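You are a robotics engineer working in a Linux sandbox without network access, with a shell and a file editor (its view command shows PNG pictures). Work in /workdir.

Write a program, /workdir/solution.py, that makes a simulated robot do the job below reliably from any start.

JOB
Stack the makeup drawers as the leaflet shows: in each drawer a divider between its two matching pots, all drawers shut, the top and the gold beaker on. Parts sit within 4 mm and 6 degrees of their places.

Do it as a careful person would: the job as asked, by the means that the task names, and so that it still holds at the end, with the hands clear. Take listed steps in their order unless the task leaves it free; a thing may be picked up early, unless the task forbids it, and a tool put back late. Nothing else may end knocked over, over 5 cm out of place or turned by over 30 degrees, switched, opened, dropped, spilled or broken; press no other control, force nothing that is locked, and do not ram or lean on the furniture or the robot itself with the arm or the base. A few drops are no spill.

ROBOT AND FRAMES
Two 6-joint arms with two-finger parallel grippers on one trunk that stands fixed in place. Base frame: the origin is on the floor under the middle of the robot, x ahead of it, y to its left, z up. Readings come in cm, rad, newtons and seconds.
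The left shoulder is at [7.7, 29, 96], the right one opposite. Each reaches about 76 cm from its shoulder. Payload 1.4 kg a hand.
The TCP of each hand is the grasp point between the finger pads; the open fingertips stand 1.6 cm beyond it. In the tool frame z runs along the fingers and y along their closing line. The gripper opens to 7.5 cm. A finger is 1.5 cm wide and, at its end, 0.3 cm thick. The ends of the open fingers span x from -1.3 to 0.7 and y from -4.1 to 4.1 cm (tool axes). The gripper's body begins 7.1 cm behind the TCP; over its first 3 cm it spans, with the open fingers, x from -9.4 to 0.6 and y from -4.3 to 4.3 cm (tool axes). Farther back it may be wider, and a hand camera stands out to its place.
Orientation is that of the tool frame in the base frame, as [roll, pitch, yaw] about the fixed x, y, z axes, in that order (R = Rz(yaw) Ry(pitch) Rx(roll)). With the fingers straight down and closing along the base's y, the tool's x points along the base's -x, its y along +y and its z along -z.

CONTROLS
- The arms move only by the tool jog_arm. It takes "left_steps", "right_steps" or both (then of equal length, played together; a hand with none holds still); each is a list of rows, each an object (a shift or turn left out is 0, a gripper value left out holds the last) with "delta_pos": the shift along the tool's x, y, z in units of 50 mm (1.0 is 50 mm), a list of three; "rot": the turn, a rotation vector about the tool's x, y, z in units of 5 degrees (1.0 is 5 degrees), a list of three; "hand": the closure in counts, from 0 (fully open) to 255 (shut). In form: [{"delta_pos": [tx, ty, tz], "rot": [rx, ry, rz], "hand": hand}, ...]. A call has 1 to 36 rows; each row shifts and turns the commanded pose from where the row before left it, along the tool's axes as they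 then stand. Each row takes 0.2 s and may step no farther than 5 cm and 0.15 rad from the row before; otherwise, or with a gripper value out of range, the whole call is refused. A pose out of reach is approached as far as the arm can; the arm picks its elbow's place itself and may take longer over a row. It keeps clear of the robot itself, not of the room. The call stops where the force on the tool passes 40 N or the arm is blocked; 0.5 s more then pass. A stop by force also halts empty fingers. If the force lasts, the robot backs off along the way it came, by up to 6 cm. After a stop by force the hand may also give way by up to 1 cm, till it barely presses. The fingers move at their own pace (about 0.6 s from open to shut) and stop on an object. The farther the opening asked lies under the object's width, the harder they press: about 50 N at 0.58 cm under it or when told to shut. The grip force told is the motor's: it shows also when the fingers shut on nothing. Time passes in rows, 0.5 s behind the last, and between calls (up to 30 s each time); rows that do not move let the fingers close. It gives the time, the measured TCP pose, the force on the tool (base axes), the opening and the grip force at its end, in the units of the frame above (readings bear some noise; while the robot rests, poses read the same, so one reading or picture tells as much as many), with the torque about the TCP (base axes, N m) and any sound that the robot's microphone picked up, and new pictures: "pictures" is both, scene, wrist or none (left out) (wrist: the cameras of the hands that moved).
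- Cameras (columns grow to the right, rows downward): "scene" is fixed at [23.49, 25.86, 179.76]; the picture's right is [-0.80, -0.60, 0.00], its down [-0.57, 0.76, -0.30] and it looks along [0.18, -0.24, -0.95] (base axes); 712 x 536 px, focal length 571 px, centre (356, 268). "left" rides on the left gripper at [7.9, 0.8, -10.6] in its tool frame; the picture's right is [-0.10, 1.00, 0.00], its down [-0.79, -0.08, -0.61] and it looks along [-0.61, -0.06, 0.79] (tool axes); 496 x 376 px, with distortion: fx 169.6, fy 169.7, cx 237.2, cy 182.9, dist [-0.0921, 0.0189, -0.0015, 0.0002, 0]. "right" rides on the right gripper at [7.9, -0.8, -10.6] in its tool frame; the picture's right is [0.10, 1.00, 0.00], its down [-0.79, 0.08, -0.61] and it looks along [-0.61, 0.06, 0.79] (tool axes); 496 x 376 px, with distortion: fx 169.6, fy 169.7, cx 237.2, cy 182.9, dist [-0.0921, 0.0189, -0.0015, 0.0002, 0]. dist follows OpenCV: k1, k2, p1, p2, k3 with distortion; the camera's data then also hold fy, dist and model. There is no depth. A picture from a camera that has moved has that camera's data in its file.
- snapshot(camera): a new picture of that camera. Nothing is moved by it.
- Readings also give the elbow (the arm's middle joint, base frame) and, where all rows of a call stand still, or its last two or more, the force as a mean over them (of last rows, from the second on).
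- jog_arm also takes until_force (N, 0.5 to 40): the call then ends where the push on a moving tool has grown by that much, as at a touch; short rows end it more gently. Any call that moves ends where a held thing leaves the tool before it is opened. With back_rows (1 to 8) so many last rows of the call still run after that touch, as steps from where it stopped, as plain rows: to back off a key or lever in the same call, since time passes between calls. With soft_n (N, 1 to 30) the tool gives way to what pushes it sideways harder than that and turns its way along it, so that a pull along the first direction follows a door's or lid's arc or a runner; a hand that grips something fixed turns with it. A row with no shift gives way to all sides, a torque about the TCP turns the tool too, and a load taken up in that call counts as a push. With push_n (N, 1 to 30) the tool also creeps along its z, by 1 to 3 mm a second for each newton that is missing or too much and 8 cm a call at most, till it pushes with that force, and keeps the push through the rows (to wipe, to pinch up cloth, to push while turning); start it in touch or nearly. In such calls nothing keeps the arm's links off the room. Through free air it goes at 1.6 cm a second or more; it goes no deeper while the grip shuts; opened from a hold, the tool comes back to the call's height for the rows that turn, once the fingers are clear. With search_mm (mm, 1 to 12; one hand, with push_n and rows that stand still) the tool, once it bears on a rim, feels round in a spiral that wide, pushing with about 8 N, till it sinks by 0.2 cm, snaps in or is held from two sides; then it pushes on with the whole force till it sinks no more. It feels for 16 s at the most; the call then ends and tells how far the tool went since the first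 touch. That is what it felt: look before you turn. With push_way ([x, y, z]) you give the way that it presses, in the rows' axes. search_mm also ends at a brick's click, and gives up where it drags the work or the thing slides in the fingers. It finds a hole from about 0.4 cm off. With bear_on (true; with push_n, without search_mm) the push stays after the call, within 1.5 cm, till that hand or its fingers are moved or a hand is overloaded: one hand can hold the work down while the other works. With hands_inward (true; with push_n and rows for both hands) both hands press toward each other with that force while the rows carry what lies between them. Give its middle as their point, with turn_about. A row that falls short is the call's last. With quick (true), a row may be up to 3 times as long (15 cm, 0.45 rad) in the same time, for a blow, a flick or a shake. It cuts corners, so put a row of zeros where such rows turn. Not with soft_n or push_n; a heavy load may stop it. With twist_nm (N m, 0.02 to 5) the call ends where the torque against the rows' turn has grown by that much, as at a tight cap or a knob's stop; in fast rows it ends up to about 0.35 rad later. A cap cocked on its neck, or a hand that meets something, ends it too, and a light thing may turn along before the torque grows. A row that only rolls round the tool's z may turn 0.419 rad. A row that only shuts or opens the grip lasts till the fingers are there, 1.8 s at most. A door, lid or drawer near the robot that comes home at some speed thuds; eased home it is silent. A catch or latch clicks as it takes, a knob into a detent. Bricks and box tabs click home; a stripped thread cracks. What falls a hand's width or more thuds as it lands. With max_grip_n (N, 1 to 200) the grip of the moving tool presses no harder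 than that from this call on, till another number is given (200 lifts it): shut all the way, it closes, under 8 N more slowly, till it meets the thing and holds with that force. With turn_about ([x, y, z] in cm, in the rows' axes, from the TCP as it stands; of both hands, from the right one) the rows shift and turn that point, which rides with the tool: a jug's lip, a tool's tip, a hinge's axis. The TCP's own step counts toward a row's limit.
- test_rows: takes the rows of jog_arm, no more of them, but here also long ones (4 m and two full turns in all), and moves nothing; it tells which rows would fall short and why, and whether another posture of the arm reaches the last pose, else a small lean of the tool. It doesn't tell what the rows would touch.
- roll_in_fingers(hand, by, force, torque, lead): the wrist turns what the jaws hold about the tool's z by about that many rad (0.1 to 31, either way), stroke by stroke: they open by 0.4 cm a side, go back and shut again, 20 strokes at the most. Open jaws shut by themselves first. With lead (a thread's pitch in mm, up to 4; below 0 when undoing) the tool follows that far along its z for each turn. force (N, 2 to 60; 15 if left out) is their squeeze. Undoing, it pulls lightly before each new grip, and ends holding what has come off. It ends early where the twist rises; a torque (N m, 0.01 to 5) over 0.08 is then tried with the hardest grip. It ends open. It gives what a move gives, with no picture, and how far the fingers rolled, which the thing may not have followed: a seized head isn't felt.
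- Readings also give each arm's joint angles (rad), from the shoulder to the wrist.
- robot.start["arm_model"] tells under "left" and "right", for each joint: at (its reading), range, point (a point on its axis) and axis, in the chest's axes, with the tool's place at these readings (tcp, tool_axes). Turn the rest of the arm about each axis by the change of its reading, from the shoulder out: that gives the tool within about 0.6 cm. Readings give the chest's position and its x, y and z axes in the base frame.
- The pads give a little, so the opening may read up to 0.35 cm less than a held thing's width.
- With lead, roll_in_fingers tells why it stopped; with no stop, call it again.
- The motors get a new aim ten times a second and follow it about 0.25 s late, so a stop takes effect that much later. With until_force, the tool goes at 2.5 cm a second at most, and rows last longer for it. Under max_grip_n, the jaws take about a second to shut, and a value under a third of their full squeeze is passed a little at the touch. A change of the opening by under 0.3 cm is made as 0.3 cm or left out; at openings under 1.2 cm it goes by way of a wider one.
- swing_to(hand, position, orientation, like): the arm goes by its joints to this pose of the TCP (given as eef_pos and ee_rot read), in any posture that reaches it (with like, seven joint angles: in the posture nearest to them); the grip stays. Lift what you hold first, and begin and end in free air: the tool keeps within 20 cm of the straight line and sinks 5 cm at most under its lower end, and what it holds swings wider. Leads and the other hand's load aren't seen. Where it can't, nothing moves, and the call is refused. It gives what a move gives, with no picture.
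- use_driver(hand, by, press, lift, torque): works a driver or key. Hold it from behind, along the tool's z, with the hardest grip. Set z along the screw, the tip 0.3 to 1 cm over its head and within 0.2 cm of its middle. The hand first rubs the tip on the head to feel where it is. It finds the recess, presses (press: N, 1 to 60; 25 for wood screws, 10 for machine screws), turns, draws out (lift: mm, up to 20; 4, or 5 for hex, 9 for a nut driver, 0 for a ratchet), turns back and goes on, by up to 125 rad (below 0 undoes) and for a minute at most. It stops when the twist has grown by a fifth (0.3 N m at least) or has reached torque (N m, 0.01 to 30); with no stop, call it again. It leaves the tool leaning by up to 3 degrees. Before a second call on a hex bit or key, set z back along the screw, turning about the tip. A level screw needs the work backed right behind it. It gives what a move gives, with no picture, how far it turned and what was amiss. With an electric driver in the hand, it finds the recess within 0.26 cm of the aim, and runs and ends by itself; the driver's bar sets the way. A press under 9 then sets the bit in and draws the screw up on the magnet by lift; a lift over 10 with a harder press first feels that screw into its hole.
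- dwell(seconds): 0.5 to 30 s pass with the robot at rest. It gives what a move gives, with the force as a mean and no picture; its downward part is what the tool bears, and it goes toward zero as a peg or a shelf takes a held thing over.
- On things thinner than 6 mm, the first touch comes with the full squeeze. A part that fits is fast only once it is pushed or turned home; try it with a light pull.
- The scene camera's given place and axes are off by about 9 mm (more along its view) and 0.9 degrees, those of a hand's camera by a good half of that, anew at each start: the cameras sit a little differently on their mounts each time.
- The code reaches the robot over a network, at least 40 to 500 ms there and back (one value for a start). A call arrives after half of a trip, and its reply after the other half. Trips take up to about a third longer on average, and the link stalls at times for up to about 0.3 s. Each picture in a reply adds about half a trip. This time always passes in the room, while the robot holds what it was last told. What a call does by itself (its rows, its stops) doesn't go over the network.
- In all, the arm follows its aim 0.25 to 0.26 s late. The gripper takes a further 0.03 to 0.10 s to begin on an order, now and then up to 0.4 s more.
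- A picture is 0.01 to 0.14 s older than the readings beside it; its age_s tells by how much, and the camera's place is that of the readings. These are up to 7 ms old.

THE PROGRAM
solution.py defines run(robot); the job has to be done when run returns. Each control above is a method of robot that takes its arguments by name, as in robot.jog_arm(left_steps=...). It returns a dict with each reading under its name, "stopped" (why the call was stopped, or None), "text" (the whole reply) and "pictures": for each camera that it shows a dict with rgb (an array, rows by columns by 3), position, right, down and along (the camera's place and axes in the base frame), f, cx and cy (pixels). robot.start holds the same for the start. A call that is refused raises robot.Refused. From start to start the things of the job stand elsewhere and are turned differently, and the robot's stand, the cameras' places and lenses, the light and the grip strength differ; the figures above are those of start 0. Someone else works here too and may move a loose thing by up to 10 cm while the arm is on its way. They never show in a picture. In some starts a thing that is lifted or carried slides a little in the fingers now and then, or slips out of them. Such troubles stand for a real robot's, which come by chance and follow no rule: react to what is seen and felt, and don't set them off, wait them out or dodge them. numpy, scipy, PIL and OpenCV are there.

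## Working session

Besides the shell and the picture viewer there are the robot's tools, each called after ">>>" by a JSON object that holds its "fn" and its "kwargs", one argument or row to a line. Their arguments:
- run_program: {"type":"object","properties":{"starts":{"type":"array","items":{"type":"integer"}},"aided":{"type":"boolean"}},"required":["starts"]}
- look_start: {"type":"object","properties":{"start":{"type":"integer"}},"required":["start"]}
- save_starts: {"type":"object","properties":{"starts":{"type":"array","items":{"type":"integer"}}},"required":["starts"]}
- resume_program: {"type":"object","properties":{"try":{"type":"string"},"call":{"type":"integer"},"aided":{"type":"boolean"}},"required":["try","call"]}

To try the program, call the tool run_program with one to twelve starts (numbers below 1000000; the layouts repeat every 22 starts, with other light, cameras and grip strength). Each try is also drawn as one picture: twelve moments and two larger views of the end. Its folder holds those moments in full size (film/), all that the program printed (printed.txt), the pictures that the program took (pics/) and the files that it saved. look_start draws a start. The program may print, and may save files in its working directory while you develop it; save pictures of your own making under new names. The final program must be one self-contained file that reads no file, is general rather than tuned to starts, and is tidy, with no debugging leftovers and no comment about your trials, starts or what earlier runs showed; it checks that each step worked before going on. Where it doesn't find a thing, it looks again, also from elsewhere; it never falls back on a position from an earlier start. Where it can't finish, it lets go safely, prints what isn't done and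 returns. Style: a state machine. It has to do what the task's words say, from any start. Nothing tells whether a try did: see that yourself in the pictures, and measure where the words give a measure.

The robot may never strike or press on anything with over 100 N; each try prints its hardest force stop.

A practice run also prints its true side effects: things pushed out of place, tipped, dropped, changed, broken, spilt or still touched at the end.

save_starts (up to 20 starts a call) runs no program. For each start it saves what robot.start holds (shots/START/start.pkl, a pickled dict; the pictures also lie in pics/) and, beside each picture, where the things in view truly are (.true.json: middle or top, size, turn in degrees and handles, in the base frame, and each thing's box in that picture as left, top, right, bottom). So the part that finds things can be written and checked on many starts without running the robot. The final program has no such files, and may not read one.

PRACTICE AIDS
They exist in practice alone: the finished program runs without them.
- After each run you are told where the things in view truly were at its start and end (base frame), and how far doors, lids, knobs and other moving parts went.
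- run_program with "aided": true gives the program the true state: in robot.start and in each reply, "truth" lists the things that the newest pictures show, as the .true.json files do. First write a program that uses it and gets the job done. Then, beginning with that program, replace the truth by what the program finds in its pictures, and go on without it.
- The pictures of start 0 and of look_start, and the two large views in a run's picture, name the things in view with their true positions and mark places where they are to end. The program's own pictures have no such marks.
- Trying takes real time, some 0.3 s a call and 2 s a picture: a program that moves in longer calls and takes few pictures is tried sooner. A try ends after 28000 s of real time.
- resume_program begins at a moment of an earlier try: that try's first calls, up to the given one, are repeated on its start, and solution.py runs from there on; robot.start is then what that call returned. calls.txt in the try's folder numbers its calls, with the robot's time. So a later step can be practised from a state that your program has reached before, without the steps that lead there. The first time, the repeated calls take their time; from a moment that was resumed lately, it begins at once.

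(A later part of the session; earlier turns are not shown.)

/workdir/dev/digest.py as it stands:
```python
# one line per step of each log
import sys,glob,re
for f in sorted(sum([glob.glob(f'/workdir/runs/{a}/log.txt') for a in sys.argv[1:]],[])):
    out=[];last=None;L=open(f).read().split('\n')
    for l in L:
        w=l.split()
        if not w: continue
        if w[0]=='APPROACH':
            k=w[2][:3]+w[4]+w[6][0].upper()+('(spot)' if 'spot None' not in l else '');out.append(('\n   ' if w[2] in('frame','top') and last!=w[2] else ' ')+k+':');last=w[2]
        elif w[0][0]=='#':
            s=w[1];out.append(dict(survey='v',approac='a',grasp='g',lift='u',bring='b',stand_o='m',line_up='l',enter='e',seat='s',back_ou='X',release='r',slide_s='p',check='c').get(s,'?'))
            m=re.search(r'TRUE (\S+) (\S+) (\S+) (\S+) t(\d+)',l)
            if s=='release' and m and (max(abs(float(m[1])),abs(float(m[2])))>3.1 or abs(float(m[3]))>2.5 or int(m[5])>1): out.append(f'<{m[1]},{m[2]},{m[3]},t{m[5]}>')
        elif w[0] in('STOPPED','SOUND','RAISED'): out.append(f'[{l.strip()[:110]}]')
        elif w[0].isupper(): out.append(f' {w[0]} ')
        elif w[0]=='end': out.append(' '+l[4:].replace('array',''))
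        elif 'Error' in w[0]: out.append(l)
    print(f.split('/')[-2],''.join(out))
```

```bash
cd /workdir; ls; ls runs | tail -20; wc -l src/*.py; cat dev/dg.sh
```

```text
dev
pics
runs
shots
solution.py
src
start0
tmp
021_start153
021_start154
021_start155
021_start156
021_start157
021_start158
021_start159
021_start160
021_start161
021_start162
022_start163
022_start164
022_start165
022_start166
023_start166
023_start167
023_start168
023_start169
023_start170
023_start171
   145 src/a_basics.py
   171 src/b_shapes.py
   177 src/b_view.py
   221 src/c_arm.py
   459 src/d_world.py
   362 src/e_plan.py
   458 src/f_job.py
  1993 total
#!/bin/bash
# digest without the steps that went plainly
python /workdir/dev/digest.py "$@" | sed -E 's/ ?[a-z]{3}[0-9]+[LR]:a{2,3}g{1,2}u{1,2}b(l{1,5}es{0,5}p{0,2}r|mmr)( |$)/ /g; s/ +/ /g' | awk '/^0/{printf "\n%s",$0;next}{printf "%s",$0}' | sed -E 's/ +/ /g' | cut -c1-${W:-600}; echo
```

```bash
cd /workdir; cat src/f_job.py
```

```text
# ---------------------------------------------------------------------------------- the job

MOST_SETBACKS = 12
MOST_MISSES = 5
MOST_GLANCES = 4
MOST_LOOKS = 16
SURVEY_POINTS = TABLE_GRID.reshape(*GRID_SHAPE, 3)[::10, ::10].reshape(-1, 3)


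def misplacement(part, place):
    """How far the corners of a part's foot are beside their places, and how high above them."""
    offsets = carry(inverse(place) @ part.pose, part.shape.foot) - part.shape.foot
    beside = offsets.mean(0, keepdims=True) if part.shape.turns == ROUND else offsets
    return length(beside[:, :2]).max(), offsets[:, 2]


class Job:
    """The state machine. Each state is a method that returns the next one."""

    def __init__(self, robot):
        self.robot, self.world, self.steps = robot, World(robot), leaflet()
        self.planner = Planner(self.world, self.steps)
        self.step = self.plan = self.way = self.busy = self.empty_sag = None
        self.setbacks = self.misses = 0
        self.giving_up = False

    def run(self, state):
        while state:
            try:
                state = state()
            except (Stopped, self.robot.Refused):
                state = self.recover

    # Moves that end with a look

    def watch(self, arm, goals, **options):
        reply = arm.follow(goals, look=True, **options)
        if arm.held and not self.gripping():
            raise Stopped('the hand is empty')
        return self.world.look(arm, reply)

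    def travel(self, arm, goal, **options):
        if self.busy not in (None, arm):
            self.park(self.busy)
        self.busy = arm
        return self.watch(arm, self.planner.path(arm, goal), learn=0.7, **options)

    def adjust(self, arm, goal, step=1.0, **options):
        if length(to_twist(inverse(arm.tool) @ goal) / spread(12, 35)) > 1:
            raise Stopped('too far for a straight move')
        return self.watch(arm, line(arm.tool, goal, step, 0.05 * step), **options)

    def rise(self, arm, height, **options):
        """Lifts the tool by this height, or by as much of it as the arm can reach."""
        goals = raised(arm.tool, np.linspace(0, height, 11))
        return self.adjust(arm, goals[max(np.sum(arm.angles_for(goals)[1] > 0) - 1, 0)], step=0.5, **options)

    def gripping(self):
        return max(self.plan.width - 0.45, 0.1) < self.plan.arm.opening < self.plan.width + 0.3

    def park(self, arm, **options):
        side = np.sign(arm.linkage.foot[1])
        goal = facing_down((20, 37 * side, 96), 25 * side, 12)
        reply = arm.follow(self.planner.path(arm, goal, 4), learn=0.7, **options)
        self.busy = None
        return reply

    # Searching

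    def search_scene(self):
        if self.busy:
            self.park(self.busy)
        view = self.world.view(self.robot.snapshot(camera='scene'), 'scene')
        self.world.find_mat(view, self.world.scene_camera()[0])
        for part in self.world.parts:
            if not part.found:
                self.world.search(view, self.world.scene_camera, part)

    def search_in(self, arm, view, parts, wanted):
        for part in parts:
            if part.doubtful:
                self.world.search(view, arm.camera, part, anywhere=part in wanted)

    def search_table(self, wanted, fewest_looks=0):
        """Looks at the wanted parts from near, and at more and more of the mat while any of them is missing."""
        self.search_scene()
        unseen, visited, looks = SURVEY_POINTS, [], dict.fromkeys(wanted, 0)
        while len(visited) < MOST_LOOKS:
            unseen = unseen[self.world.near_mat(unseen, 4)]
            unclear = [part for part in wanted if part.doubtful and looks[part] < 2]
            suspects, thorough = [part for part in unclear if part.found], len(visited) >= fewest_looks
            points = np.vstack([part.pose[:3, 3] + 2 * Z for part in suspects] + [unseen])
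            lookout = self.planner.lookout(points, np.r_[[1] * len(suspects), [0.04] * len(unseen)], visited)
            if not lookout or thorough and not unclear:
                return
            arm, tool, shown = lookout
            view, _ = self.travel(arm, tool, opening=FULL_OPENING)
            self.world.find_mat(view, arm.camera()[0], NEAR)
            self.search_in(arm, view, self.world.parts, wanted if thorough else ())
            unseen, visited = unseen[~shown[len(suspects):]], visited + [tool[:3, 3]]
            for part in itertools.compress(suspects, shown):
                looks[part] += 1
                if looks[part] == 2 and part.found and part.merit < SURE_MATCH:
                    part.mirages.append(part.pose[:3, 3])
                    part.forget()
            if not all(part.found for part in suspects):
                looks.update({part: 0 for part in suspects if not part.found})
                self.search_scene()

    def sight_part(self, move, goal, **options):
        """Moves, and finds the planned part anew. Tells whether it is where it was thought to be."""
        arm, part = self.plan.arm, self.plan.part
        expected, part.merit = part.pose, 0.0
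        view, _ = move(arm, goal, **options)
        self.search_in(arm, view, [other for other in self.world.parts if other is part or not other.found], [part])
        if part.merit < GOOD_MATCH:
            return False
        angle, like = yaw_of(inverse(part.pose) @ expected), 2 * np.pi / part.shape.turns
        part.relabel(angle if part.shape.turns == ROUND else like * round(angle / like))
        return length(to_twist(inverse(expected) @ part.pose) / spread(1.5, 10)) < 1

    def tower_seen(self, merits):
        return any((merits.get(step.part) or 0) > SURE_MATCH for step in self.steps if step.done)

    def base_strayed(self):
        """Whether the base has been moved off its site while it was still empty."""
        return self.step is self.steps[1] and misplacement(self.world.base, self.planner.site)[0] > 3

    # Where the part is to go

    @property
    def onto_mat(self):
        return self.plan.spot is not None or not self.step.support

    def target(self):
        return self.planner.goal(self.step) if self.plan.spot is None else self.plan.spot

    def tool_for(self, offset):
        """The tool pose that holds the part at an offset from its target."""
        return self.target() @ offset @ inverse(self.plan.part.relative)

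    def hovering(self):
        return self.tool_for(raised(self.step.landing, self.step.hover))

    def misplacement(self, offset=np.eye(4)):
        return misplacement(self.plan.part, self.target() @ offset)

    def steer(self, offset, tolerance):
        """Brings the part to an offset from its target by sight."""
        for attempt in range(5):
            self.adjust(self.plan.arm, self.tool_for(offset), step=0.5)
            beside, heights = self.misplacement(offset)
            if beside < tolerance + 0.02 * attempt and np.abs(heights).max() < 0.35:
                break

    def sink(self, offsets, circle, pace):
        """Lowers the part through offsets from its target, circling a little so that it finds its way in."""
        way = [raised(offsets[0], (inverse(self.target()) @ self.plan.part.pose - offsets[0])[2, 3])]
        for offset in offsets:
            way += line(way[-1], offset, pace, pace / 4)
        rows = np.arange(len(way))
        radii, angles = circle * np.minimum(np.minimum(rows, rows[::-1]) / 2, 1), rows * np.pi / 3 + self.misses
        twists = radii[:, None] * np.c_[np.cos(angles), np.sin(angles), np.zeros((len(rows), 3)), np.sin(0.6 * angles)]
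        twists *= (1, 0.3 if self.step.kind == 'divider' else 1, 0, 0, 0, 0.06)
        self.watch(self.plan.arm, self.tool_for(np.array(way) @ from_twist(twists))[1:], learn=0)
        return self.misplacement()[1].max()

    # States

    def survey(self):
        for arm in self.world.arms:
            self.world.find_fingers(arm, self.robot.start)
            self.world.find_fingers(arm, self.park(arm, opening=FULL_OPENING, look=True))
        self.search_table(self.world.parts, fewest_looks=8)
        return self.next_step if self.world.base.found and self.planner.choose_site() else self.give_up

    def next_step(self):
        self.step = next((step for step in self.steps if not step.done), None)
        self.setbacks = 0
        if not self.step:
            return self.finish
        if self.step.kind in ('frame', 'top'):
            drawer = [step for step in self.steps if step.done and step.kind == 'drawer'][-1]
            if misplacement(drawer.part, self.planner.goal(drawer))[0] > drawer.leeway:
                self.step, drawer.part.seated = drawer, False
        return self.choose_grip

    def candidates(self):
        spare = [part for part in self.world.parts if part.name == self.step.name and not part.seated]
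        return [self.step.part] if self.step.part else spare

    def choose_grip(self):
        if self.setbacks > MOST_SETBACKS:
            return self.give_up
        if self.base_strayed():
            self.step, self.world.base.seated = self.steps[0], False
        if not self.step.support and self.setbacks and self.world.base.found:
            self.planner.choose_site()
        parts = [part for part in self.candidates() if part.found]
        self.plan = self.planner.transfer(self.step, parts) if parts else None
        if not self.plan:
            return self.find_again
        self.plan.part.relabel(self.plan.relabel)
        self.plan.origin = self.plan.part.pose
        return self.approach

    def find_again(self):
        self.setbacks += 3
        for part in self.candidates():
            part.forget()
        self.search_table(self.candidates())
        return self.choose_grip

    def approach(self):
        arm, part, grip = self.plan.arm, self.plan.part, self.plan.grip
        part.doubt(spread((0.3, 0.3, 0), np.array([0, 0, 2])) + self.world.racked(part, part.pose) * LEAN)
        there = self.sight_part(self.travel, raised(part.pose @ grip, PICK_LIFT),
                                opening=self.planner.opening(part, self.plan.width))
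        merits = [part.merit]
        while there and len(merits) < 5:
            above = raised(part.pose @ grip, 3.4)
            if merits[1:] and length(to_twist(inverse(above) @ arm.tool) / spread((0.3, 0.25, 0.6), 2.5)) < 1:
                break
            there = self.sight_part(self.adjust, above)
            merits.append(part.merit)
        if max(merits) < SURE_MATCH or part.merit < GOOD_MATCH:
            self.planner.failed_picks[arm].append(self.plan.origin @ grip)
            return self.find_again
        self.setbacks += 0.5 * (not there)
        return self.grasp if there else self.choose_grip

    def grasp(self):
        arm, part, grip = self.plan.arm, self.plan.part, self.plan.grip
        for _ in range(3):
            self.adjust(arm, part.pose @ grip, step=0.6, learn=0.15)
            error = to_twist(inverse(arm.tool) @ part.pose @ grip)
            if part.merit < NO_MATCH:
                self.rise(arm, 4)
                return self.approach
            if length(error / spread(1.5, 15)) > 1:
                return self.recover
            if length(error / spread((0.3, 0.2, 0.3), 2.5)) < 1:
                break
        else:
            return self.recover
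        arm.grip(0, max_grip_n=self.plan.squeeze)
        if not self.gripping():
            arm.grip(self.planner.opening(part, self.plan.width))
            self.rise(arm, 4)
            return self.find_again
        # The pads centre the part between them, and leave its place along them as it is.
        error = to_twist(inverse(arm.tool) @ part.pose @ grip)
        part.put(arm.tool @ from_twist(error * (1, 0, 1, 0, 1, 0)) @ inverse(grip), np.zeros(6), arm)
        part.doubt(spread((0.1, 0.07, 0.1), 1), grip)
        arm.held = self.step.part = part
        part.fell_from, self.empty_sag, self.misses = None, arm.sag, 0
        beside, heights = self.misplacement()
        if self.step.kind == 'drawer' and not self.onto_mat and beside < 4 and heights.max() < self.step.headroom:
            return self.slide_shut
        return self.lift

    def lift(self):
        arm = self.plan.arm
        height = arm.tool[2, 3] + 3.5
        for _ in range(2):
            if arm.tool[2, 3] < height - 1.2:
                self.rise(arm, height - arm.tool[2, 3], learn=0.85)
        return self.bring

    def bring(self):
        arm = self.plan.arm
        if self.onto_mat:
            self.travel(arm, self.tool_for(shift(z=2)))
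            return self.stand_on_mat
        if self.base_strayed() or not self.planner.can_seat(arm, self.step):
            return self.set_aside
        self.world.base.doubt(spread((0.1, 0.1, 0), np.array([0, 0, 0.5])))
        _, merits = self.travel(arm, self.hovering())
        return self.line_up if self.tower_seen(merits) else self.find_tower

    def set_aside(self):
        """Takes the load to a free spot on the mat, where it can be gripped anew."""
        self.setbacks += 2
        self.plan.spot = self.planner.spot_for_load(self.plan.arm, self.plan.origin)
        return self.let_go if self.plan.spot is None else self.bring

    def find_tower(self):
        """Looks past the load from other places."""
        arm, base, visited = self.plan.arm, self.world.base, []
        self.setbacks += 1
        view, _ = self.rise(arm, 1)
        while len(visited) < MOST_GLANCES:
            goal = self.planner.glance(arm, view, self.hovering(), visited)
            if goal is None:
                break
            visited.append(goal[:3, 3])
            view, merits = self.travel(arm, goal)
            if not self.tower_seen(merits):
                base.doubt(spread((0.7, 0.7, 0), np.array([0, 0, 4])))
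                merits = self.world.observe(view, arm.camera)
            if self.tower_seen(merits):
                self.travel(arm, self.hovering())
                return self.line_up
            base.merit = 0.0
            if self.world.search(view, arm.camera, base) and self.setbacks <= MOST_SETBACKS:
                return self.bring
        return self.set_aside

    def stand_on_mat(self):
        self.adjust(self.plan.arm, self.tool_for(shift(z=0.9)), step=0.5)
        self.sink([shift(z=-0.6)], 0, 0.15)
        return self.release

    def line_up(self):
        arm = self.plan.arm
        self.way = max(self.step.ways_in(self.misses), key=lambda way: arm.angles_for(self.tool_for(way))[1].min())
        if self.planner.can_seat(arm, self.step):
            self.steer(self.way[0], 0.13)
            if self.step.kind in ('frame', 'top', 'beaker'):
                self.steer(raised(self.way[0], -0.5), 0.07)
        if self.planner.can_seat(arm, self.step):
            return self.enter
        self.rise(arm, 2)
        return self.set_aside

    def enter(self):
        slotted = self.step.kind == 'divider'
        circle = 0.1 + 0.025 * self.misses if slotted else 0.04 * max(self.misses - 1, 0)
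        inside = self.sink(self.way[1:], circle, 0.09) < 0.8 * self.step.mouth
        if inside and slotted:
            inside = self.sink([raised(self.step.landing, 0.8)], 0.03, 0.2) < 1.6
        return self.seat if inside else self.back_out

    def seat(self):
        step = self.step
        for _ in range(3 * (step.kind == 'pot')):
            self.steer(shift(z=0.4), 0.08)
            self.sink([shift(z=-0.05)], 0, 0.1)
            if self.misplacement()[0] < 0.16:
                break
        for press in (0.3, 0.8, 1.5):
            if self.misplacement()[1].max() < step.headroom / 2:
                break
            self.sink([raised(step.landing, -press)], 0.08 * press, 0.25)
        if self.misplacement()[1].max() > step.headroom:
            return self.back_out
        return self.slide_shut if step.kind == 'drawer' else self.release

    def slide_shut(self):
        for press in (0.15, 0.35):
            self.adjust(self.plan.arm, self.tool_for(shift(0, press, -0.05)), step=0.15, learn=0)
            if (inverse(self.target()) @ self.plan.part.pose)[1, 3] > -0.1:
                break
        return self.release

    def back_out(self):
        self.misses += 1
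        self.rise(self.plan.arm, self.step.mouth + 1.0 - self.misplacement()[1].min(), learn=0)
        return self.line_up if self.misses < MOST_MISSES else self.set_aside

    def release(self):
        arm, part = self.plan.arm, self.plan.part
        resting = part.pose
        arm.held, arm.sag = None, self.empty_sag
        if self.onto_mat:
            self.world.lay(part, resting, 0.3, 2)
        else:
            part.put(resting, spread(0.12, 1.2), self.world.base)
        arm.grip(self.plan.width + 1.1)
        part.merit = 0.0
        self.rise(arm, 4, learn=0.7)
        return self.finish if self.giving_up else self.check

    def check(self):
        step, part = self.step, self.plan.part
        if part.merit < SURE_MATCH:
            part.doubt(spread(0.5, 4))
            self.rise(self.plan.arm, 2)
        if part.merit < GOOD_MATCH:
            return self.find_again
        beside, heights = self.misplacement()
        if self.plan.spot is not None or step.support and (beside > step.leeway or heights.max() > step.headroom):
            self.setbacks += 1
            return self.choose_grip
        if step.support:
            part.put(self.target(), spread((0.03, 0.008, 0.02), np.array([0.1, 0.1, 0.2])), self.world.base)
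        part.seated = True
        return self.next_step

    def recover(self):
        """Backs off after a stop or a failed grip, and goes on from what the hand still holds."""
        arm = self.busy
        self.setbacks += 1
        if arm and arm.held and not self.gripping():
            return self.find_dropped
        if self.setbacks > MOST_SETBACKS + 4:
            return self.let_go if arm and arm.held else self.report
        if arm:
            self.rise(arm, 4, learn=0)
        if self.giving_up or self.setbacks > MOST_SETBACKS:
            return self.give_up
        if not (arm and arm.held):
            if self.plan:
                self.planner.failed_picks[self.plan.arm].append(self.plan.origin @ self.plan.grip)
            return self.choose_grip if self.step else self.survey
        if self.onto_mat and self.misplacement()[0] < 6:
            self.planner.blocked_spots.append((arm.held.shape, self.target()))
            return self.set_aside
        return self.bring

    def find_dropped(self):
        arm, part = self.plan.arm, self.plan.part
        arm.held, arm.sag, part.fell_from = None, self.empty_sag, part.pose
        part.forget()
        view, _ = self.rise(arm, 5, opening=self.plan.width + 1.1)
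        if not self.onto_mat:
            merit, T = self.world.best_match(view, arm.camera()[0], part, [self.target()])
            if merit > SURE_MATCH:
                part.put(T, spread(0.12, 1.2), self.world.base)
                return self.check
        if not self.world.search(view, arm.camera, part, anywhere=True):
            self.world.lay(part, part.fell_from, 1, 5)
        if part.doubtful:
            self.search_table([part])
        return self.choose_grip

    def give_up(self):
        self.giving_up = True
        return self.set_aside if self.busy and self.busy.held else self.finish

    def let_go(self):
        """The last resort: lowers the load until it is borne, and opens the hand."""
        arm, self.giving_up = self.plan.arm, True
        part, arm.held = arm.held, None
        try:
            arm.play(line(arm.aim, raised(arm.aim, MAT_TOP - 1 - part.pose[2, 3]), 0.5), until_force=6)
        except Stopped:
            pass
        part.forget()
        arm.grip(self.plan.width + 1.1)
        self.rise(arm, 5)
        return self.finish

    def finish(self):
        if self.busy:
            self.park(self.busy)
        return self.report

    def report(self):
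        undone = [str(step) for step in self.steps if not step.done]
        if undone:
            print('Not done:', ', '.join(undone))


def run(robot):
    job = Job(robot)
    job.run(job.survey)
```

```bash
cd /workdir; cat src/d_world.py
```

```text
# ---------------------------------------------------------------------------------- what is where

DRAWER_COLOURS = ('yellow', 'blue', 'pink')
TABLE_GRID = np.stack(np.meshgrid(np.arange(12, 80, 0.5), np.arange(-66, 66, 0.5), MAT_TOP), -1).reshape(-1, 3)
GRID_SHAPE = (264, 136)
MAT_SIZE = np.array([34, 88])
ARM_REACH = 70
SLIDE = spread((0.05, 0.01, 0.05), np.array([0.1, 0.6, 0.1]))
LEAN = spread(0, np.array([0, 5, 0]))
NO_MATCH = 0.08
GOOD_MATCH = 0.22
SURE_MATCH = 0.3
CLEAR_MATCH = 0.42
NEAR = 36
KNOB_AND_SIDES = np.array([patch(np.r_[-0.25, 0, 0.25] + x, (-5.2, -5, -4.8), 1.65) for x in (0, -1.3, 1.3)])
DRAWN_OUT = covariance(spread((0, 0.8, 0), 0))
MODEL_ERROR = covariance(spread(0.015, 0.1))


class Part:
    """A part of the job. Its pose is kept relative to its holder: an arm, the tower's base or the room."""

    def __init__(self, kind, colour, estimate):
        self.kind, self.colour, self.shape, self.estimate = kind, colour, SHAPES[kind], estimate
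        self.name = f'{colour} {kind}'
        self.patches = [(colour if name == 'own' else name, points) for name, points in self.shape.patches.items()]
        self.slot = estimate.add(np.zeros(6))
        self.holder = self.rest = self.fell_from = None
        self.facing = self.merit = 0.0
        self.seated, self.mirages = False, []

    @property
    def found(self):
        return self.rest is not None

    @property
    def loose(self):
        return not self.holder and not self.seated

    @property
    def doubtful(self):
        """Whether it is loose, and no near picture shows it clearly."""
        return self.loose and self.merit < CLEAR_MATCH

    @property
    def relative(self):
        return self.rest @ from_twist(self.estimate.mean[self.slot])

    @property
    def pose(self):
        return self.locate()[0]

    def locate(self):
        T, jacobian = self.holder.locate() if self.holder else (np.eye(4), np.zeros((6, len(self.estimate.mean))))
        T = T @ self.relative
        jacobian[:, self.slot] = adjoint(T)
        return T, jacobian

    def put(self, T, sd, holder=None):
        self.holder, self.rest = holder, inverse(holder.locate()[0]) @ T if holder else T
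        self.estimate.reset(self.slot, sd)

    def forget(self):
        self.holder, self.rest, self.merit = None, None, 0.0

    def doubt(self, sd, frame=np.eye(4)):
        """Allows for an unseen move, with standard deviations in a frame on the part."""
        self.estimate.fade(self.slot, 1, covariance(sd, frame))

    def relabel(self, angle):
        """Turns the part's own axes about its upright."""
        self.rest = self.rest @ pose(spin(Z, angle))
        self.estimate.remap(self.slot, adjoint(pose(spin(Z, -angle))))

    def turn_round(self):
        self.facing *= -1
        self.relabel(np.pi)


class World:
    """The parts, and how pictures improve what is known of them and of the cameras."""

    def __init__(self, robot):
        self.robot, self.estimate = robot, Filter()
        self.arms = [Arm(robot, side, self.estimate) for side in ('left', 'right')]
        self.scene_slot = self.estimate.add(spread((0.9, 0.9, 1.5), 0.9))
        self.casts = {camera: [] for camera in ('scene', 'left', 'right')}
        self.scene_told = self.view(robot.start, 'scene').told
        self.mat_rays = np.zeros((0, 3))
        kinds = [('base', 'wood'), ('top', 'wood'), ('frame', 'wood'), ('frame', 'wood')]
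        kinds += [('drawer', colour) for colour in DRAWER_COLOURS] + [('beaker', 'gold')]
        kinds += [('pot', colour) for colour in DRAWER_COLOURS * 2] + [('rack', 'black')] + [('divider', 'white')] * 3
        self.parts = [Part(kind, colour, self.estimate) for kind, colour in kinds]
        self.base, self.rack = self.parts[0], self.parts[-4]

    def known(self):
        return [part for part in self.parts if part.found]

    def view(self, reply, camera):
        return View(reply['pictures'][camera], self.casts[camera])

    def scene_camera(self):
        T = self.scene_told @ from_twist(self.estimate.mean[self.scene_slot])
        return T, self.estimate.jacobian(self.scene_slot, adjoint(T))

    # The mat

    def mat(self):
        """The pose and the size of as much of the mat as has been seen."""
        eye = self.scene_camera()[0]
        rays = self.mat_rays @ eye[:3, :3].T
        rim = eye[:2, 3] + rays[:, :2] * (MAT_TOP - eye[2, 3]) / rays[:, 2:]
        middle, size, angle = cv2.minAreaRect(rim.astype(np.float32)) if len(rim) else ((45, 0), (0, 0), 0)
        quarters = round(angle / 90)
        return pose(spin(Z, (angle - 90 * quarters) * DEG), (*middle, 0)), np.roll(size, quarters)

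    def find_mat(self, view, eye, reach=np.inf):
        """Adds to the mat's outline while that is too small. It is kept as rays of the scene camera."""
        if (self.mat()[1] > 0.97 * MAT_SIZE).all():
            return
        local = carry(inverse(eye), TABLE_GRID)
        green = view.shows(local) & view.has_colour('green', local) & (length(local) < reach)
        green = cv2.morphologyEx(green.reshape(GRID_SHAPE).astype(np.uint8), cv2.MORPH_OPEN, np.ones((3, 3)))
        _, labels, stats, _ = cv2.connectedComponentsWithStats(green)
        pieces = [i for i in range(1, len(stats)) if stats[i, 4] > max(0.05 * stats[1:, 4].max(), 200)]
        points = TABLE_GRID[np.isin(labels, pieces).ravel() & self.near_mat(TABLE_GRID, 3)]
        if len(points):
            rim = points[cv2.convexHull(points[:, :2].astype(np.float32), returnPoints=False).ravel()]
            self.mat_rays = np.vstack([self.mat_rays, carry(inverse(self.scene_camera()[0]), rim)])

    def on_mat(self, shape, T, margin):
        """Whether the whole foot of a shape stands on the mat, for one pose or for each of many."""
        mat, size = self.mat()
        return (np.abs(carry(inverse(mat) @ T, shape.foot)[..., :2]) < size / 2 - margin).all((-1, -2))

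    def near_mat(self, points, margin):
        """Which points lie within a margin of the mat, or of where the unseen rest of it may be."""
        mat, size = self.mat()
        return (np.abs(carry(inverse(mat), points)[:, :2]) < np.maximum(size, MAT_SIZE) - size / 2 + margin).all(1)

    def racked(self, part, T):
        return (part.kind == 'divider' and self.rack.found
                and (np.abs((inverse(self.rack.pose) @ T)[:2, 3]) < (5, 1.5)).all())

    def lay(self, part, T, sd, turn_sd):
        """Notes a part as standing near T: level if it is all on the mat, else perhaps over the mat's edge."""
        level, racked = self.on_mat(part.shape, T, 0.3), self.racked(part, T)
        foot = MAT_TOP + 0.4 * racked - 0.3 * (not level)
        height, tilt = (0.04, 0.25) if level else (0.3, 4)
        part.put(pose(spin(Z, yaw_of(T)), (*T[:2, 3], foot)), spread((sd, sd, height), np.r_[tilt, tilt, turn_sd]))
        part.doubt(racked * LEAN)

    # Following parts by their edges

    def in_sight(self, view, eye, part, T, points=None):
        """Which of a part's points, by default those on its edges, a camera can see if the part stands at T."""
        shape, viewpoint = part.shape, (inverse(T) @ eye)[:3, 3]
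        points, seen = (shape.points, shape.edges_from(viewpoint)) if points is None else (points, True)
        seen = seen & view.shows(carry(inverse(eye) @ T, points)) & ~shape.hides(points, viewpoint, -0.02)
        for other in self.known():
            if other is not part and seen.any():
                back = inverse(other.pose)
                if length((back @ T)[:3, 3]) < 24:
                    seen[seen] = ~other.shape.hides(carry(back @ T, points[seen]), (back @ eye)[:3, 3], 0.03)
        return seen

    def colour_share(self, view, eye, part, T):
        """How far the part shows the colours that it should have. Its own colour counts the most."""
        result = 1.0
        for (colour, points), least in zip(part.patches, (0.25,) if part.holder else (0.25, 0.45)):
            rays = (inverse(T) @ eye)[:3, 3] - points
            points = points[self.in_sight(view, eye, part, T, points + 0.05 * Z) & (rays[:, 2] > 0.3 * length(rays))]
            if len(points) > 2:
                share = view.has_colour(colour, carry(inverse(eye) @ T, points)).mean()
                result *= min(1, least + 1.5 * (1 - least) * share)
        return result

    def relation(self, camera, part):
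        """The part's pose in the camera's frame, with the Jacobian and covariance of its twist."""
        (eye, eye_jacobian), (T, jacobian) = camera(), part.locate()
        jacobian = adjoint(inverse(T)) @ (jacobian - eye_jacobian)
        return inverse(eye) @ T, jacobian, self.estimate.spread_of(jacobian) + MODEL_ERROR

    def fit(self, view, eye, part, T, cov, glimpse=False):
        """Looks for the part near the pose T. Returns its twist from there, the covariance and a merit.

        Returns None if too little of it is in sight. A glimpse counts on request, if it matches well.
        """
        shape, relative = part.shape, inverse(eye) @ T
        fewest = FEWEST_POINTS if glimpse else shape.fewest
        seen = self.in_sight(view, eye, part, T)
        if seen.sum() < fewest:
            return None
        twist = view.seek(relative, shape.points[seen], shape.directions[seen], cov)
        if length(twist) > 0.2:
            seen = self.in_sight(view, eye, part, T @ from_twist(twist))
        if seen.sum() < fewest:
            return None
        points, directions = shape.points[seen], shape.directions[seen]
        twist, after = view.refine(relative, points, directions, cov, twist)
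        relative = relative @ from_twist(twist)
        points, directions = carry(relative, points), directions @ relative[:3, :3].T
        merit = view.edge_score(points, view.edge_bins(points, directions), EDGE_BLURS[-1])
        merit *= self.colour_share(view, eye, part, eye @ relative)
        return (twist, after, merit) if seen.sum() >= shape.fewest or merit > SURE_MATCH else None

    def knob_evidence(self, view, eye, part, T):
        """From -1 to 1, how clearly a drawer at T shows a brass knob that stands out. 0 if that place is hidden."""
        if not self.in_sight(view, eye, part, T, np.vstack(KNOB_AND_SIDES[1:]) - 0.3 * Z).all():
            return 0
        points = carry(inverse(eye) @ T, KNOB_AND_SIDES)
        knob, *sides = (view.tints(group).mean(0) for group in points)
        contrast = length(sides - knob).min()
        return np.clip((contrast - 0.13) / 0.1, -1, float(view.has_colour('brass', points[0]).any()))

    def front_evidence(self, view, eye, part, T, merit):
        """How much a picture speaks for the part standing at T, and not the other way round."""
        reverse = T @ pose(spin(Z, np.pi))
        if part.kind == 'drawer':
            knobs = self.knob_evidence(view, eye, part, T) - self.knob_evidence(view, eye, part, reverse)
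            return 0.2 * knobs * (merit > SURE_MATCH)
        result = self.fit(view, eye, part, reverse, covariance(spread(0.1, 1)))
        return merit - result[2] if result and max(merit, result[2]) > SURE_MATCH else 0

    def follow(self, view, camera, part):
        """Improves the estimates by one part in one picture. Returns how well it matched, None if not in sight."""
        _, jacobian, cov = self.relation(camera, part)
        result = self.fit(view, camera()[0], part, part.pose, cov, glimpse=True)
        if result is None:
            return None
        twist, after, merit = result
        if part.shape.turns == 1 and part.loose and part.facing < 0.5:
            part.facing += self.front_evidence(view, camera()[0], part, part.pose @ from_twist(twist), merit)
            if part.facing < -0.05:
                part.turn_round()
                return self.follow(view, camera, part)
        if merit > GOOD_MATCH:
            self.estimate.absorb(jacobian, cov, twist, after)
        part.merit = max(merit, part.merit - 0.1) if merit > GOOD_MATCH else merit
        return merit

    def align(self, view, camera):
        """Roughly corrects a camera's pose by all standing parts at once."""
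        eye = camera()[0]
        sight = [(part, self.in_sight(view, eye, part, part.pose)) for part in self.known()
                 if not isinstance(part.holder, Arm) and length(part.pose[:3, 3] - eye[:3, 3]) < 48]
        if sum(seen.sum() for _, seen in sight) < 100:
            return
        anchor = max(sight, key=lambda pair: pair[1].sum())[0]
        relative, jacobian, cov = self.relation(camera, anchor)
        if np.trace(cov[:3, :3]) < 0.45 ** 2:
            return
        moves = [(inverse(anchor.pose) @ part.pose, part.shape, seen) for part, seen in sight]
        points = np.vstack([carry(T, shape.points[seen]) for T, shape, seen in moves])
        directions = np.vstack([shape.directions[seen] @ T[:3, :3].T for T, shape, seen in moves])
        twist = view.seek(relative, points, directions, cov)
        after = np.linalg.inv(np.linalg.inv(cov) + np.diag(spread(0.25, 0.8) ** -2))
        self.estimate.absorb(jacobian, cov, twist, after)

    def hand_view(self, arm, reply):
        """The picture of an arm's camera, with the gripper left out."""
        view = self.view(reply, arm.side)
        to_eye = inverse(arm.camera()[0]) @ arm.tool
        for piece in (FINGER[:2], FINGER[1:]):
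            for finger in fingers(piece.reshape(-1, 3), arm.opening):
                view.cover(carry(to_eye, finger))
        view.cover(carry(to_eye, np.array([(x, y, z) for x, y in oblong(3.2, 6.2, (-2.2, 0)) for z in (-5.4, -16)])))
        return view

    def find_fingers(self, arm, reply):
        """Measures where the camera sits on the gripper by the outline of the open fingers."""
        view = self.view(reply, arm.side)
        share = np.linspace(0.03, 0.97, 14)[:, None, None]
        starts, ends = FINGER[[0, 0, 1, 1], [1, 3, 1, 3]], FINGER[[1, 1, 2, 2], [1, 3, 1, 3]]
        points = fingers((starts + (ends - starts) * share).reshape(-1, 3), arm.opening).reshape(-1, 3)
        directions = fingers(np.tile(ends - starts, (len(share), 1)), 0).reshape(-1, 3)
        directions /= length(directions)[:, None]
        (eye, eye_jacobian), (tool, jacobian) = arm.camera(), arm.locate()
        jacobian = adjoint(inverse(tool)) @ (jacobian - eye_jacobian)
        cov, relative = self.estimate.spread_of(jacobian) + covariance(spread(0.04, 0.01)), inverse(eye) @ tool
        twist, after = view.refine(relative, points, directions, cov, view.seek(relative, points, directions, cov))
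        self.estimate.absorb(jacobian, cov, twist, after)

    def observe(self, view, camera):
        """Follows all parts that a picture shows, the nearest first. Returns how well each matched."""
        self.align(view, camera)
        eye = camera()[0][:3, 3]
        near = sorted(self.known(), key=lambda part: length(part.pose[:3, 3] - eye) - part.shape.size[0])
        merits = {part: self.follow(view, camera, part) for part in near if length(part.pose[:3, 3] - eye) < NEAR}
        self.drop_doubles()
        return merits

    def drop_doubles(self):
        """Forgets the less certain of two loose parts that are thought to be in one place."""
        loose = sorted((part for part in self.known() if part.loose), key=lambda part: part.merit)
        for weak, strong in itertools.combinations(loose, 2):
            if weak.found and weak.colour == strong.colour and length((weak.pose - strong.pose)[:3, 3]) < 3:
                weak.forget()

    def look(self, arm, reply):
        """Takes in the picture that came with a move. Returns it, and how well each part matched."""
        view, held = self.hand_view(arm, reply), arm.held
        if held:
            held.doubt(SLIDE, inverse(held.relative))
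        if held and held.kind == 'divider':
            self.check_divider(view, arm.camera()[0], held)
        merits = self.observe(view, arm.camera)
        if held and held.kind != 'divider' and (merits[held] or 0) < SURE_MATCH:
            self.check_load(view, arm.camera, held, merits[held] or 0)
        for part, merit in merits.items():
            if part.kind == 'drawer' and part.seated and merit is not None and merit < CLEAR_MATCH:
                self.check_drawer(view, arm.camera, part, merit)
        return view, merits

    def check_load(self, view, camera, part, merit):
        """Notes a held part as having slid in the fingers, if the picture matches clearly better that way."""
        slide = covariance(10 * SLIDE, inverse(part.relative))
        result = self.fit(view, camera()[0], part, part.pose, self.relation(camera, part)[2] + slide, glimpse=True)
        slid = result and result[2] > max(merit + 0.1, GOOD_MATCH)
        if slid or merit < GOOD_MATCH:
            part.doubt(10 * SLIDE, inverse(part.relative))
        if slid:
            self.estimate.absorb(*self.relation(camera, part)[1:], *result[:2])

    def check_divider(self, view, eye, divider):
        """A held divider is seen edge-on. Notes it as having slid, if its near end stops short or runs on."""
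        relative = inverse(eye) @ divider.pose
        tip, drops = np.sign(inverse(relative)[1, 3]) * 3.58 * Y, np.arange(-1.3, 1.5, 0.03)
        tints = view.tints(carry(relative, tip - np.outer(drops, Z)))
        change = length(tints - np.median(tints[:10], axis=0))
        contrast = change[np.argmax(change > 0.1):][:12].max()
        drop = drops[np.argmax(change > contrast / 2)]
        if contrast > 0.22 and abs(drop) > 0.3 and self.in_sight(view, eye, divider, divider.pose, [tip] - 0.3 * Z):
            slopes = view.pixel_jacobian(relative, tip[None])[0, :, 1:3]
            slopes = slopes[:, 1] @ slopes
            weights = slopes * np.square([0.1, 0.35])
            divider.rest = divider.rest @ shift(0, *-drop * slopes[1] * weights / (weights @ slopes))

    def check_drawer(self, view, camera, drawer, merit):
        """Notes a seated drawer as having slid, if a picture from above matches clearly better that way."""
        eye, T = camera()[0], drawer.pose
        if (eye - T)[2, 3] > 0.75 * length((eye - T)[:3, 3]):
            result = self.fit(view, eye, drawer, T, self.relation(camera, drawer)[2] + DRAWN_OUT)
            if result and abs(result[0][1]) > 0.3 and result[2] > max(merit + 0.12, CLEAR_MATCH):
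                along = min(result[0][1], DRAWER_SHUT - drawer.relative[1, 3])
                drawer.put(T @ shift(y=along), spread((0.03, 0.05, 0.02), 0.2), self.base)

    # Finding parts anywhere on the table

    def free_places(self, view, eye, part):
        """The places on the table that show the part's colour and are not taken by another part."""
        tops = carry(inverse(eye), TABLE_GRID + part.shape.patches['own'][0, 2] * Z)
        coloured = (view.shows(tops) & view.has_colour(part.colour, tops)).reshape(GRID_SHAPE).astype(np.float32)
        near = cv2.blur(coloured, (5, 5)).ravel() > (0.12 if part.kind == 'divider' else 0.4)
        places = TABLE_GRID[near & (length(tops) < 0.22 * view.focal[0] + 15)]
        places = places[np.min([length((places - arm.linkage.foot)[:, :2]) for arm in self.arms], 0) < ARM_REACH]
        # Black and white are too common around the mat to be looked for there.
        places = places[self.near_mat(places, -2 if part.colour in ('black', 'white') else 14)]
        far = length(places - eye[:3, 3]) > NEAR
        free = ~far | (length(places[:, None] - np.reshape(part.mirages, (-1, 3))) > 3).all(1)
        for other in self.known():
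            if other is part or isinstance(other.holder, Arm) or {other.kind, part.kind} == {'rack', 'divider'}:
                continue
            beside = (np.abs(carry(inverse(other.pose), places)[:, :2]) > other.shape.size[:2] + 0.8).any(1)
            # Parts of one colour look alike from afar, so a near picture may take one for another.
            free &= beside | ~far & (other.doubtful and other.colour == part.colour and other.kind != part.kind)
        return places[free]

    def free_slots(self, part):
        slots = [self.rack.pose @ shift(x, 0, 0.4) for x in RACK_SLOTS if self.rack.found and part.kind == 'divider']
        others = [other for other in self.known() if other.kind == 'divider' and other is not part]
        return [T for T in slots if all(length((other.pose - T)[:3, 3]) > 1.5 for other in others)]

    def standing_poses(self, view, eye, part):
        yaws = np.arange(0, 360 / part.shape.turns, 360 if part.shape.turns == ROUND else 7.5) * DEG
        return pose(spin(Z, yaws)[:, None], self.free_places(view, eye, part)).reshape(-1, 4, 4)

    def fallen_poses(self, view, part):
        """Random poses in which a part may have come to rest, leaning on others or lying on its side."""
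        shape, count = part.shape, 40000
        xs, ys, tilts, yaws = view.random.normal(size=(4, count))
        lying = view.random.random(count) < (1 if shape.turns == ROUND else 0.4)
        yaws = yaw_of(part.fell_from) + yaws * np.where(lying, 180 if shape.turns == ROUND else 20, 12) * DEG
        axes = np.where(lying, 0, view.random.uniform(0, 2 * np.pi, count))
        tilts = np.where(lying, np.sign(tilts) * 90, 20 * tilts) * DEG
        poses = pose(spin(Z, yaws + axes) @ spin(X, tilts) @ spin(Z, -axes),
                     part.fell_from[:3, 3] + np.c_[xs, ys, 0 * xs] * np.c_[2.5 + 4 * lying])
        others = [(other.shape, other.pose) for other in self.known()
                  if other is not part and length((other.pose - part.fell_from)[:2, 3]) < 20]
        hull = np.vstack([shape.underside, shape.foot + shape.size[2] * Z])
        return raised(poses, overlap(carry(poses, hull), others, 0.5))

    def guesses(self, view, eye, part, poses, lowest):
        """The few of the poses at which the picture shows the part's colours, and its edges above some height."""
        shape, to_eye = part.shape, inverse(eye)
        shares = [view.has_colour(colour, carry(to_eye @ poses, points)).mean(-1) for colour, points in part.patches]
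        order = np.argsort(-sum(shares))
        order = order[shares[0][order] > 0.5][:8000]
        poses, share = poses[order], sum(shares)[order]
        upper = np.flatnonzero(shape.points[:, 2] >= lowest - 0.01)
        upper = upper[::len(upper) // 70 + 1]
        points = carry(to_eye @ poses, shape.points[upper])
        bins = view.edge_bins(points, shape.directions[upper] @ np.swapaxes((to_eye @ poses)[:, :3, :3], 1, 2))
        poses = poses[np.argsort(-view.edge_score(points, bins, 2.5) - 0.4 * share)]
        best = []
        while len(poses) and len(best) < 8:
            best.append(poses[0])
            poses = poses[(length(poses[:, :3, 3] - poses[0, :3, 3]) > 2) | (poses[:, :3, 0] @ poses[0, :3, 0] < 0.8)]
        return best

    def best_match(self, view, eye, part, guesses, doubt=None):
        results = [(0, None)]
        for T in guesses:
            tilt = 1 if self.on_mat(part.shape, T, 0.3) else 4
            usual = spread((0.35, 0.35, 0.6), np.r_[tilt, tilt, 4]) + self.racked(part, T) * LEAN
            result = self.fit(view, eye, part, T, covariance(usual if doubt is None else doubt))
            if result:
                results.append((result[2], T @ from_twist(result[0])))
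        return max(results, key=lambda result: result[0])

    def search(self, view, camera, part, anywhere=False):
        """Searches a picture for a part. Notes it where it matches better than where it was thought to be.

        Dividers are looked for in the rack, and anywhere else only on request.
        """
        eye, least = camera()[0], max(CLEAR_MATCH, part.merit + 0.05) if part.found else SURE_MATCH
        if part is self.rack and not any(other.kind == 'divider' for other in self.known()):
            part.shape = SHAPES['rack']
        merit, T = self.best_match(view, eye, part, self.free_slots(part))
        if part.kind != 'divider' or anywhere and merit < least:
            least = max(least, CLEAR_MATCH * (part.kind == 'divider'))
            poses, top = self.standing_poses(view, eye, part), part.shape.patches['own'][0, 2]
            merit, T = self.best_match(view, eye, part, self.guesses(view, eye, part, poses, top))
        if part is self.rack:
            part.shape = SHAPES['bare rack']
        fallen = False
        if part.fell_from is not None and length((part.fell_from - eye)[:3, 3]) < NEAR:
            guesses = self.guesses(view, eye, part, self.fallen_poses(view, part), 0)
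            result = self.best_match(view, eye, part, guesses, spread(0.8, 6))
            fallen = result[0] > max(merit + 0.05, CLEAR_MATCH - 0.05)
            merit, T = result if fallen else (merit, T)
        seen = merit >= least and self.in_sight(view, eye, part, T)
        if np.sum(seen) < FEWEST_POINTS:
            return False
        if fallen:
            part.put(T, spread(1, 5))
        else:
            self.lay(part, T, 2.5, 10)
        relative, jacobian, cov = self.relation(camera, part)
        self.estimate.absorb(jacobian, cov, *view.refine(relative, part.shape.points[seen], part.shape.directions[seen],
                                                         cov, to_twist(inverse(part.pose) @ T)))
        # What was seen only from afar still has to be seen from near.
        part.merit = min(merit, 0.36 if length(T[:3, 3] - eye[:3, 3]) > NEAR else 1)
        part.facing = 0.5 * self.front_evidence(view, eye, part, T, merit) if part.shape.turns == 1 else 0.0
        if part.facing < 0:
            part.turn_round()
        self.drop_doubles()
        return part.found
```

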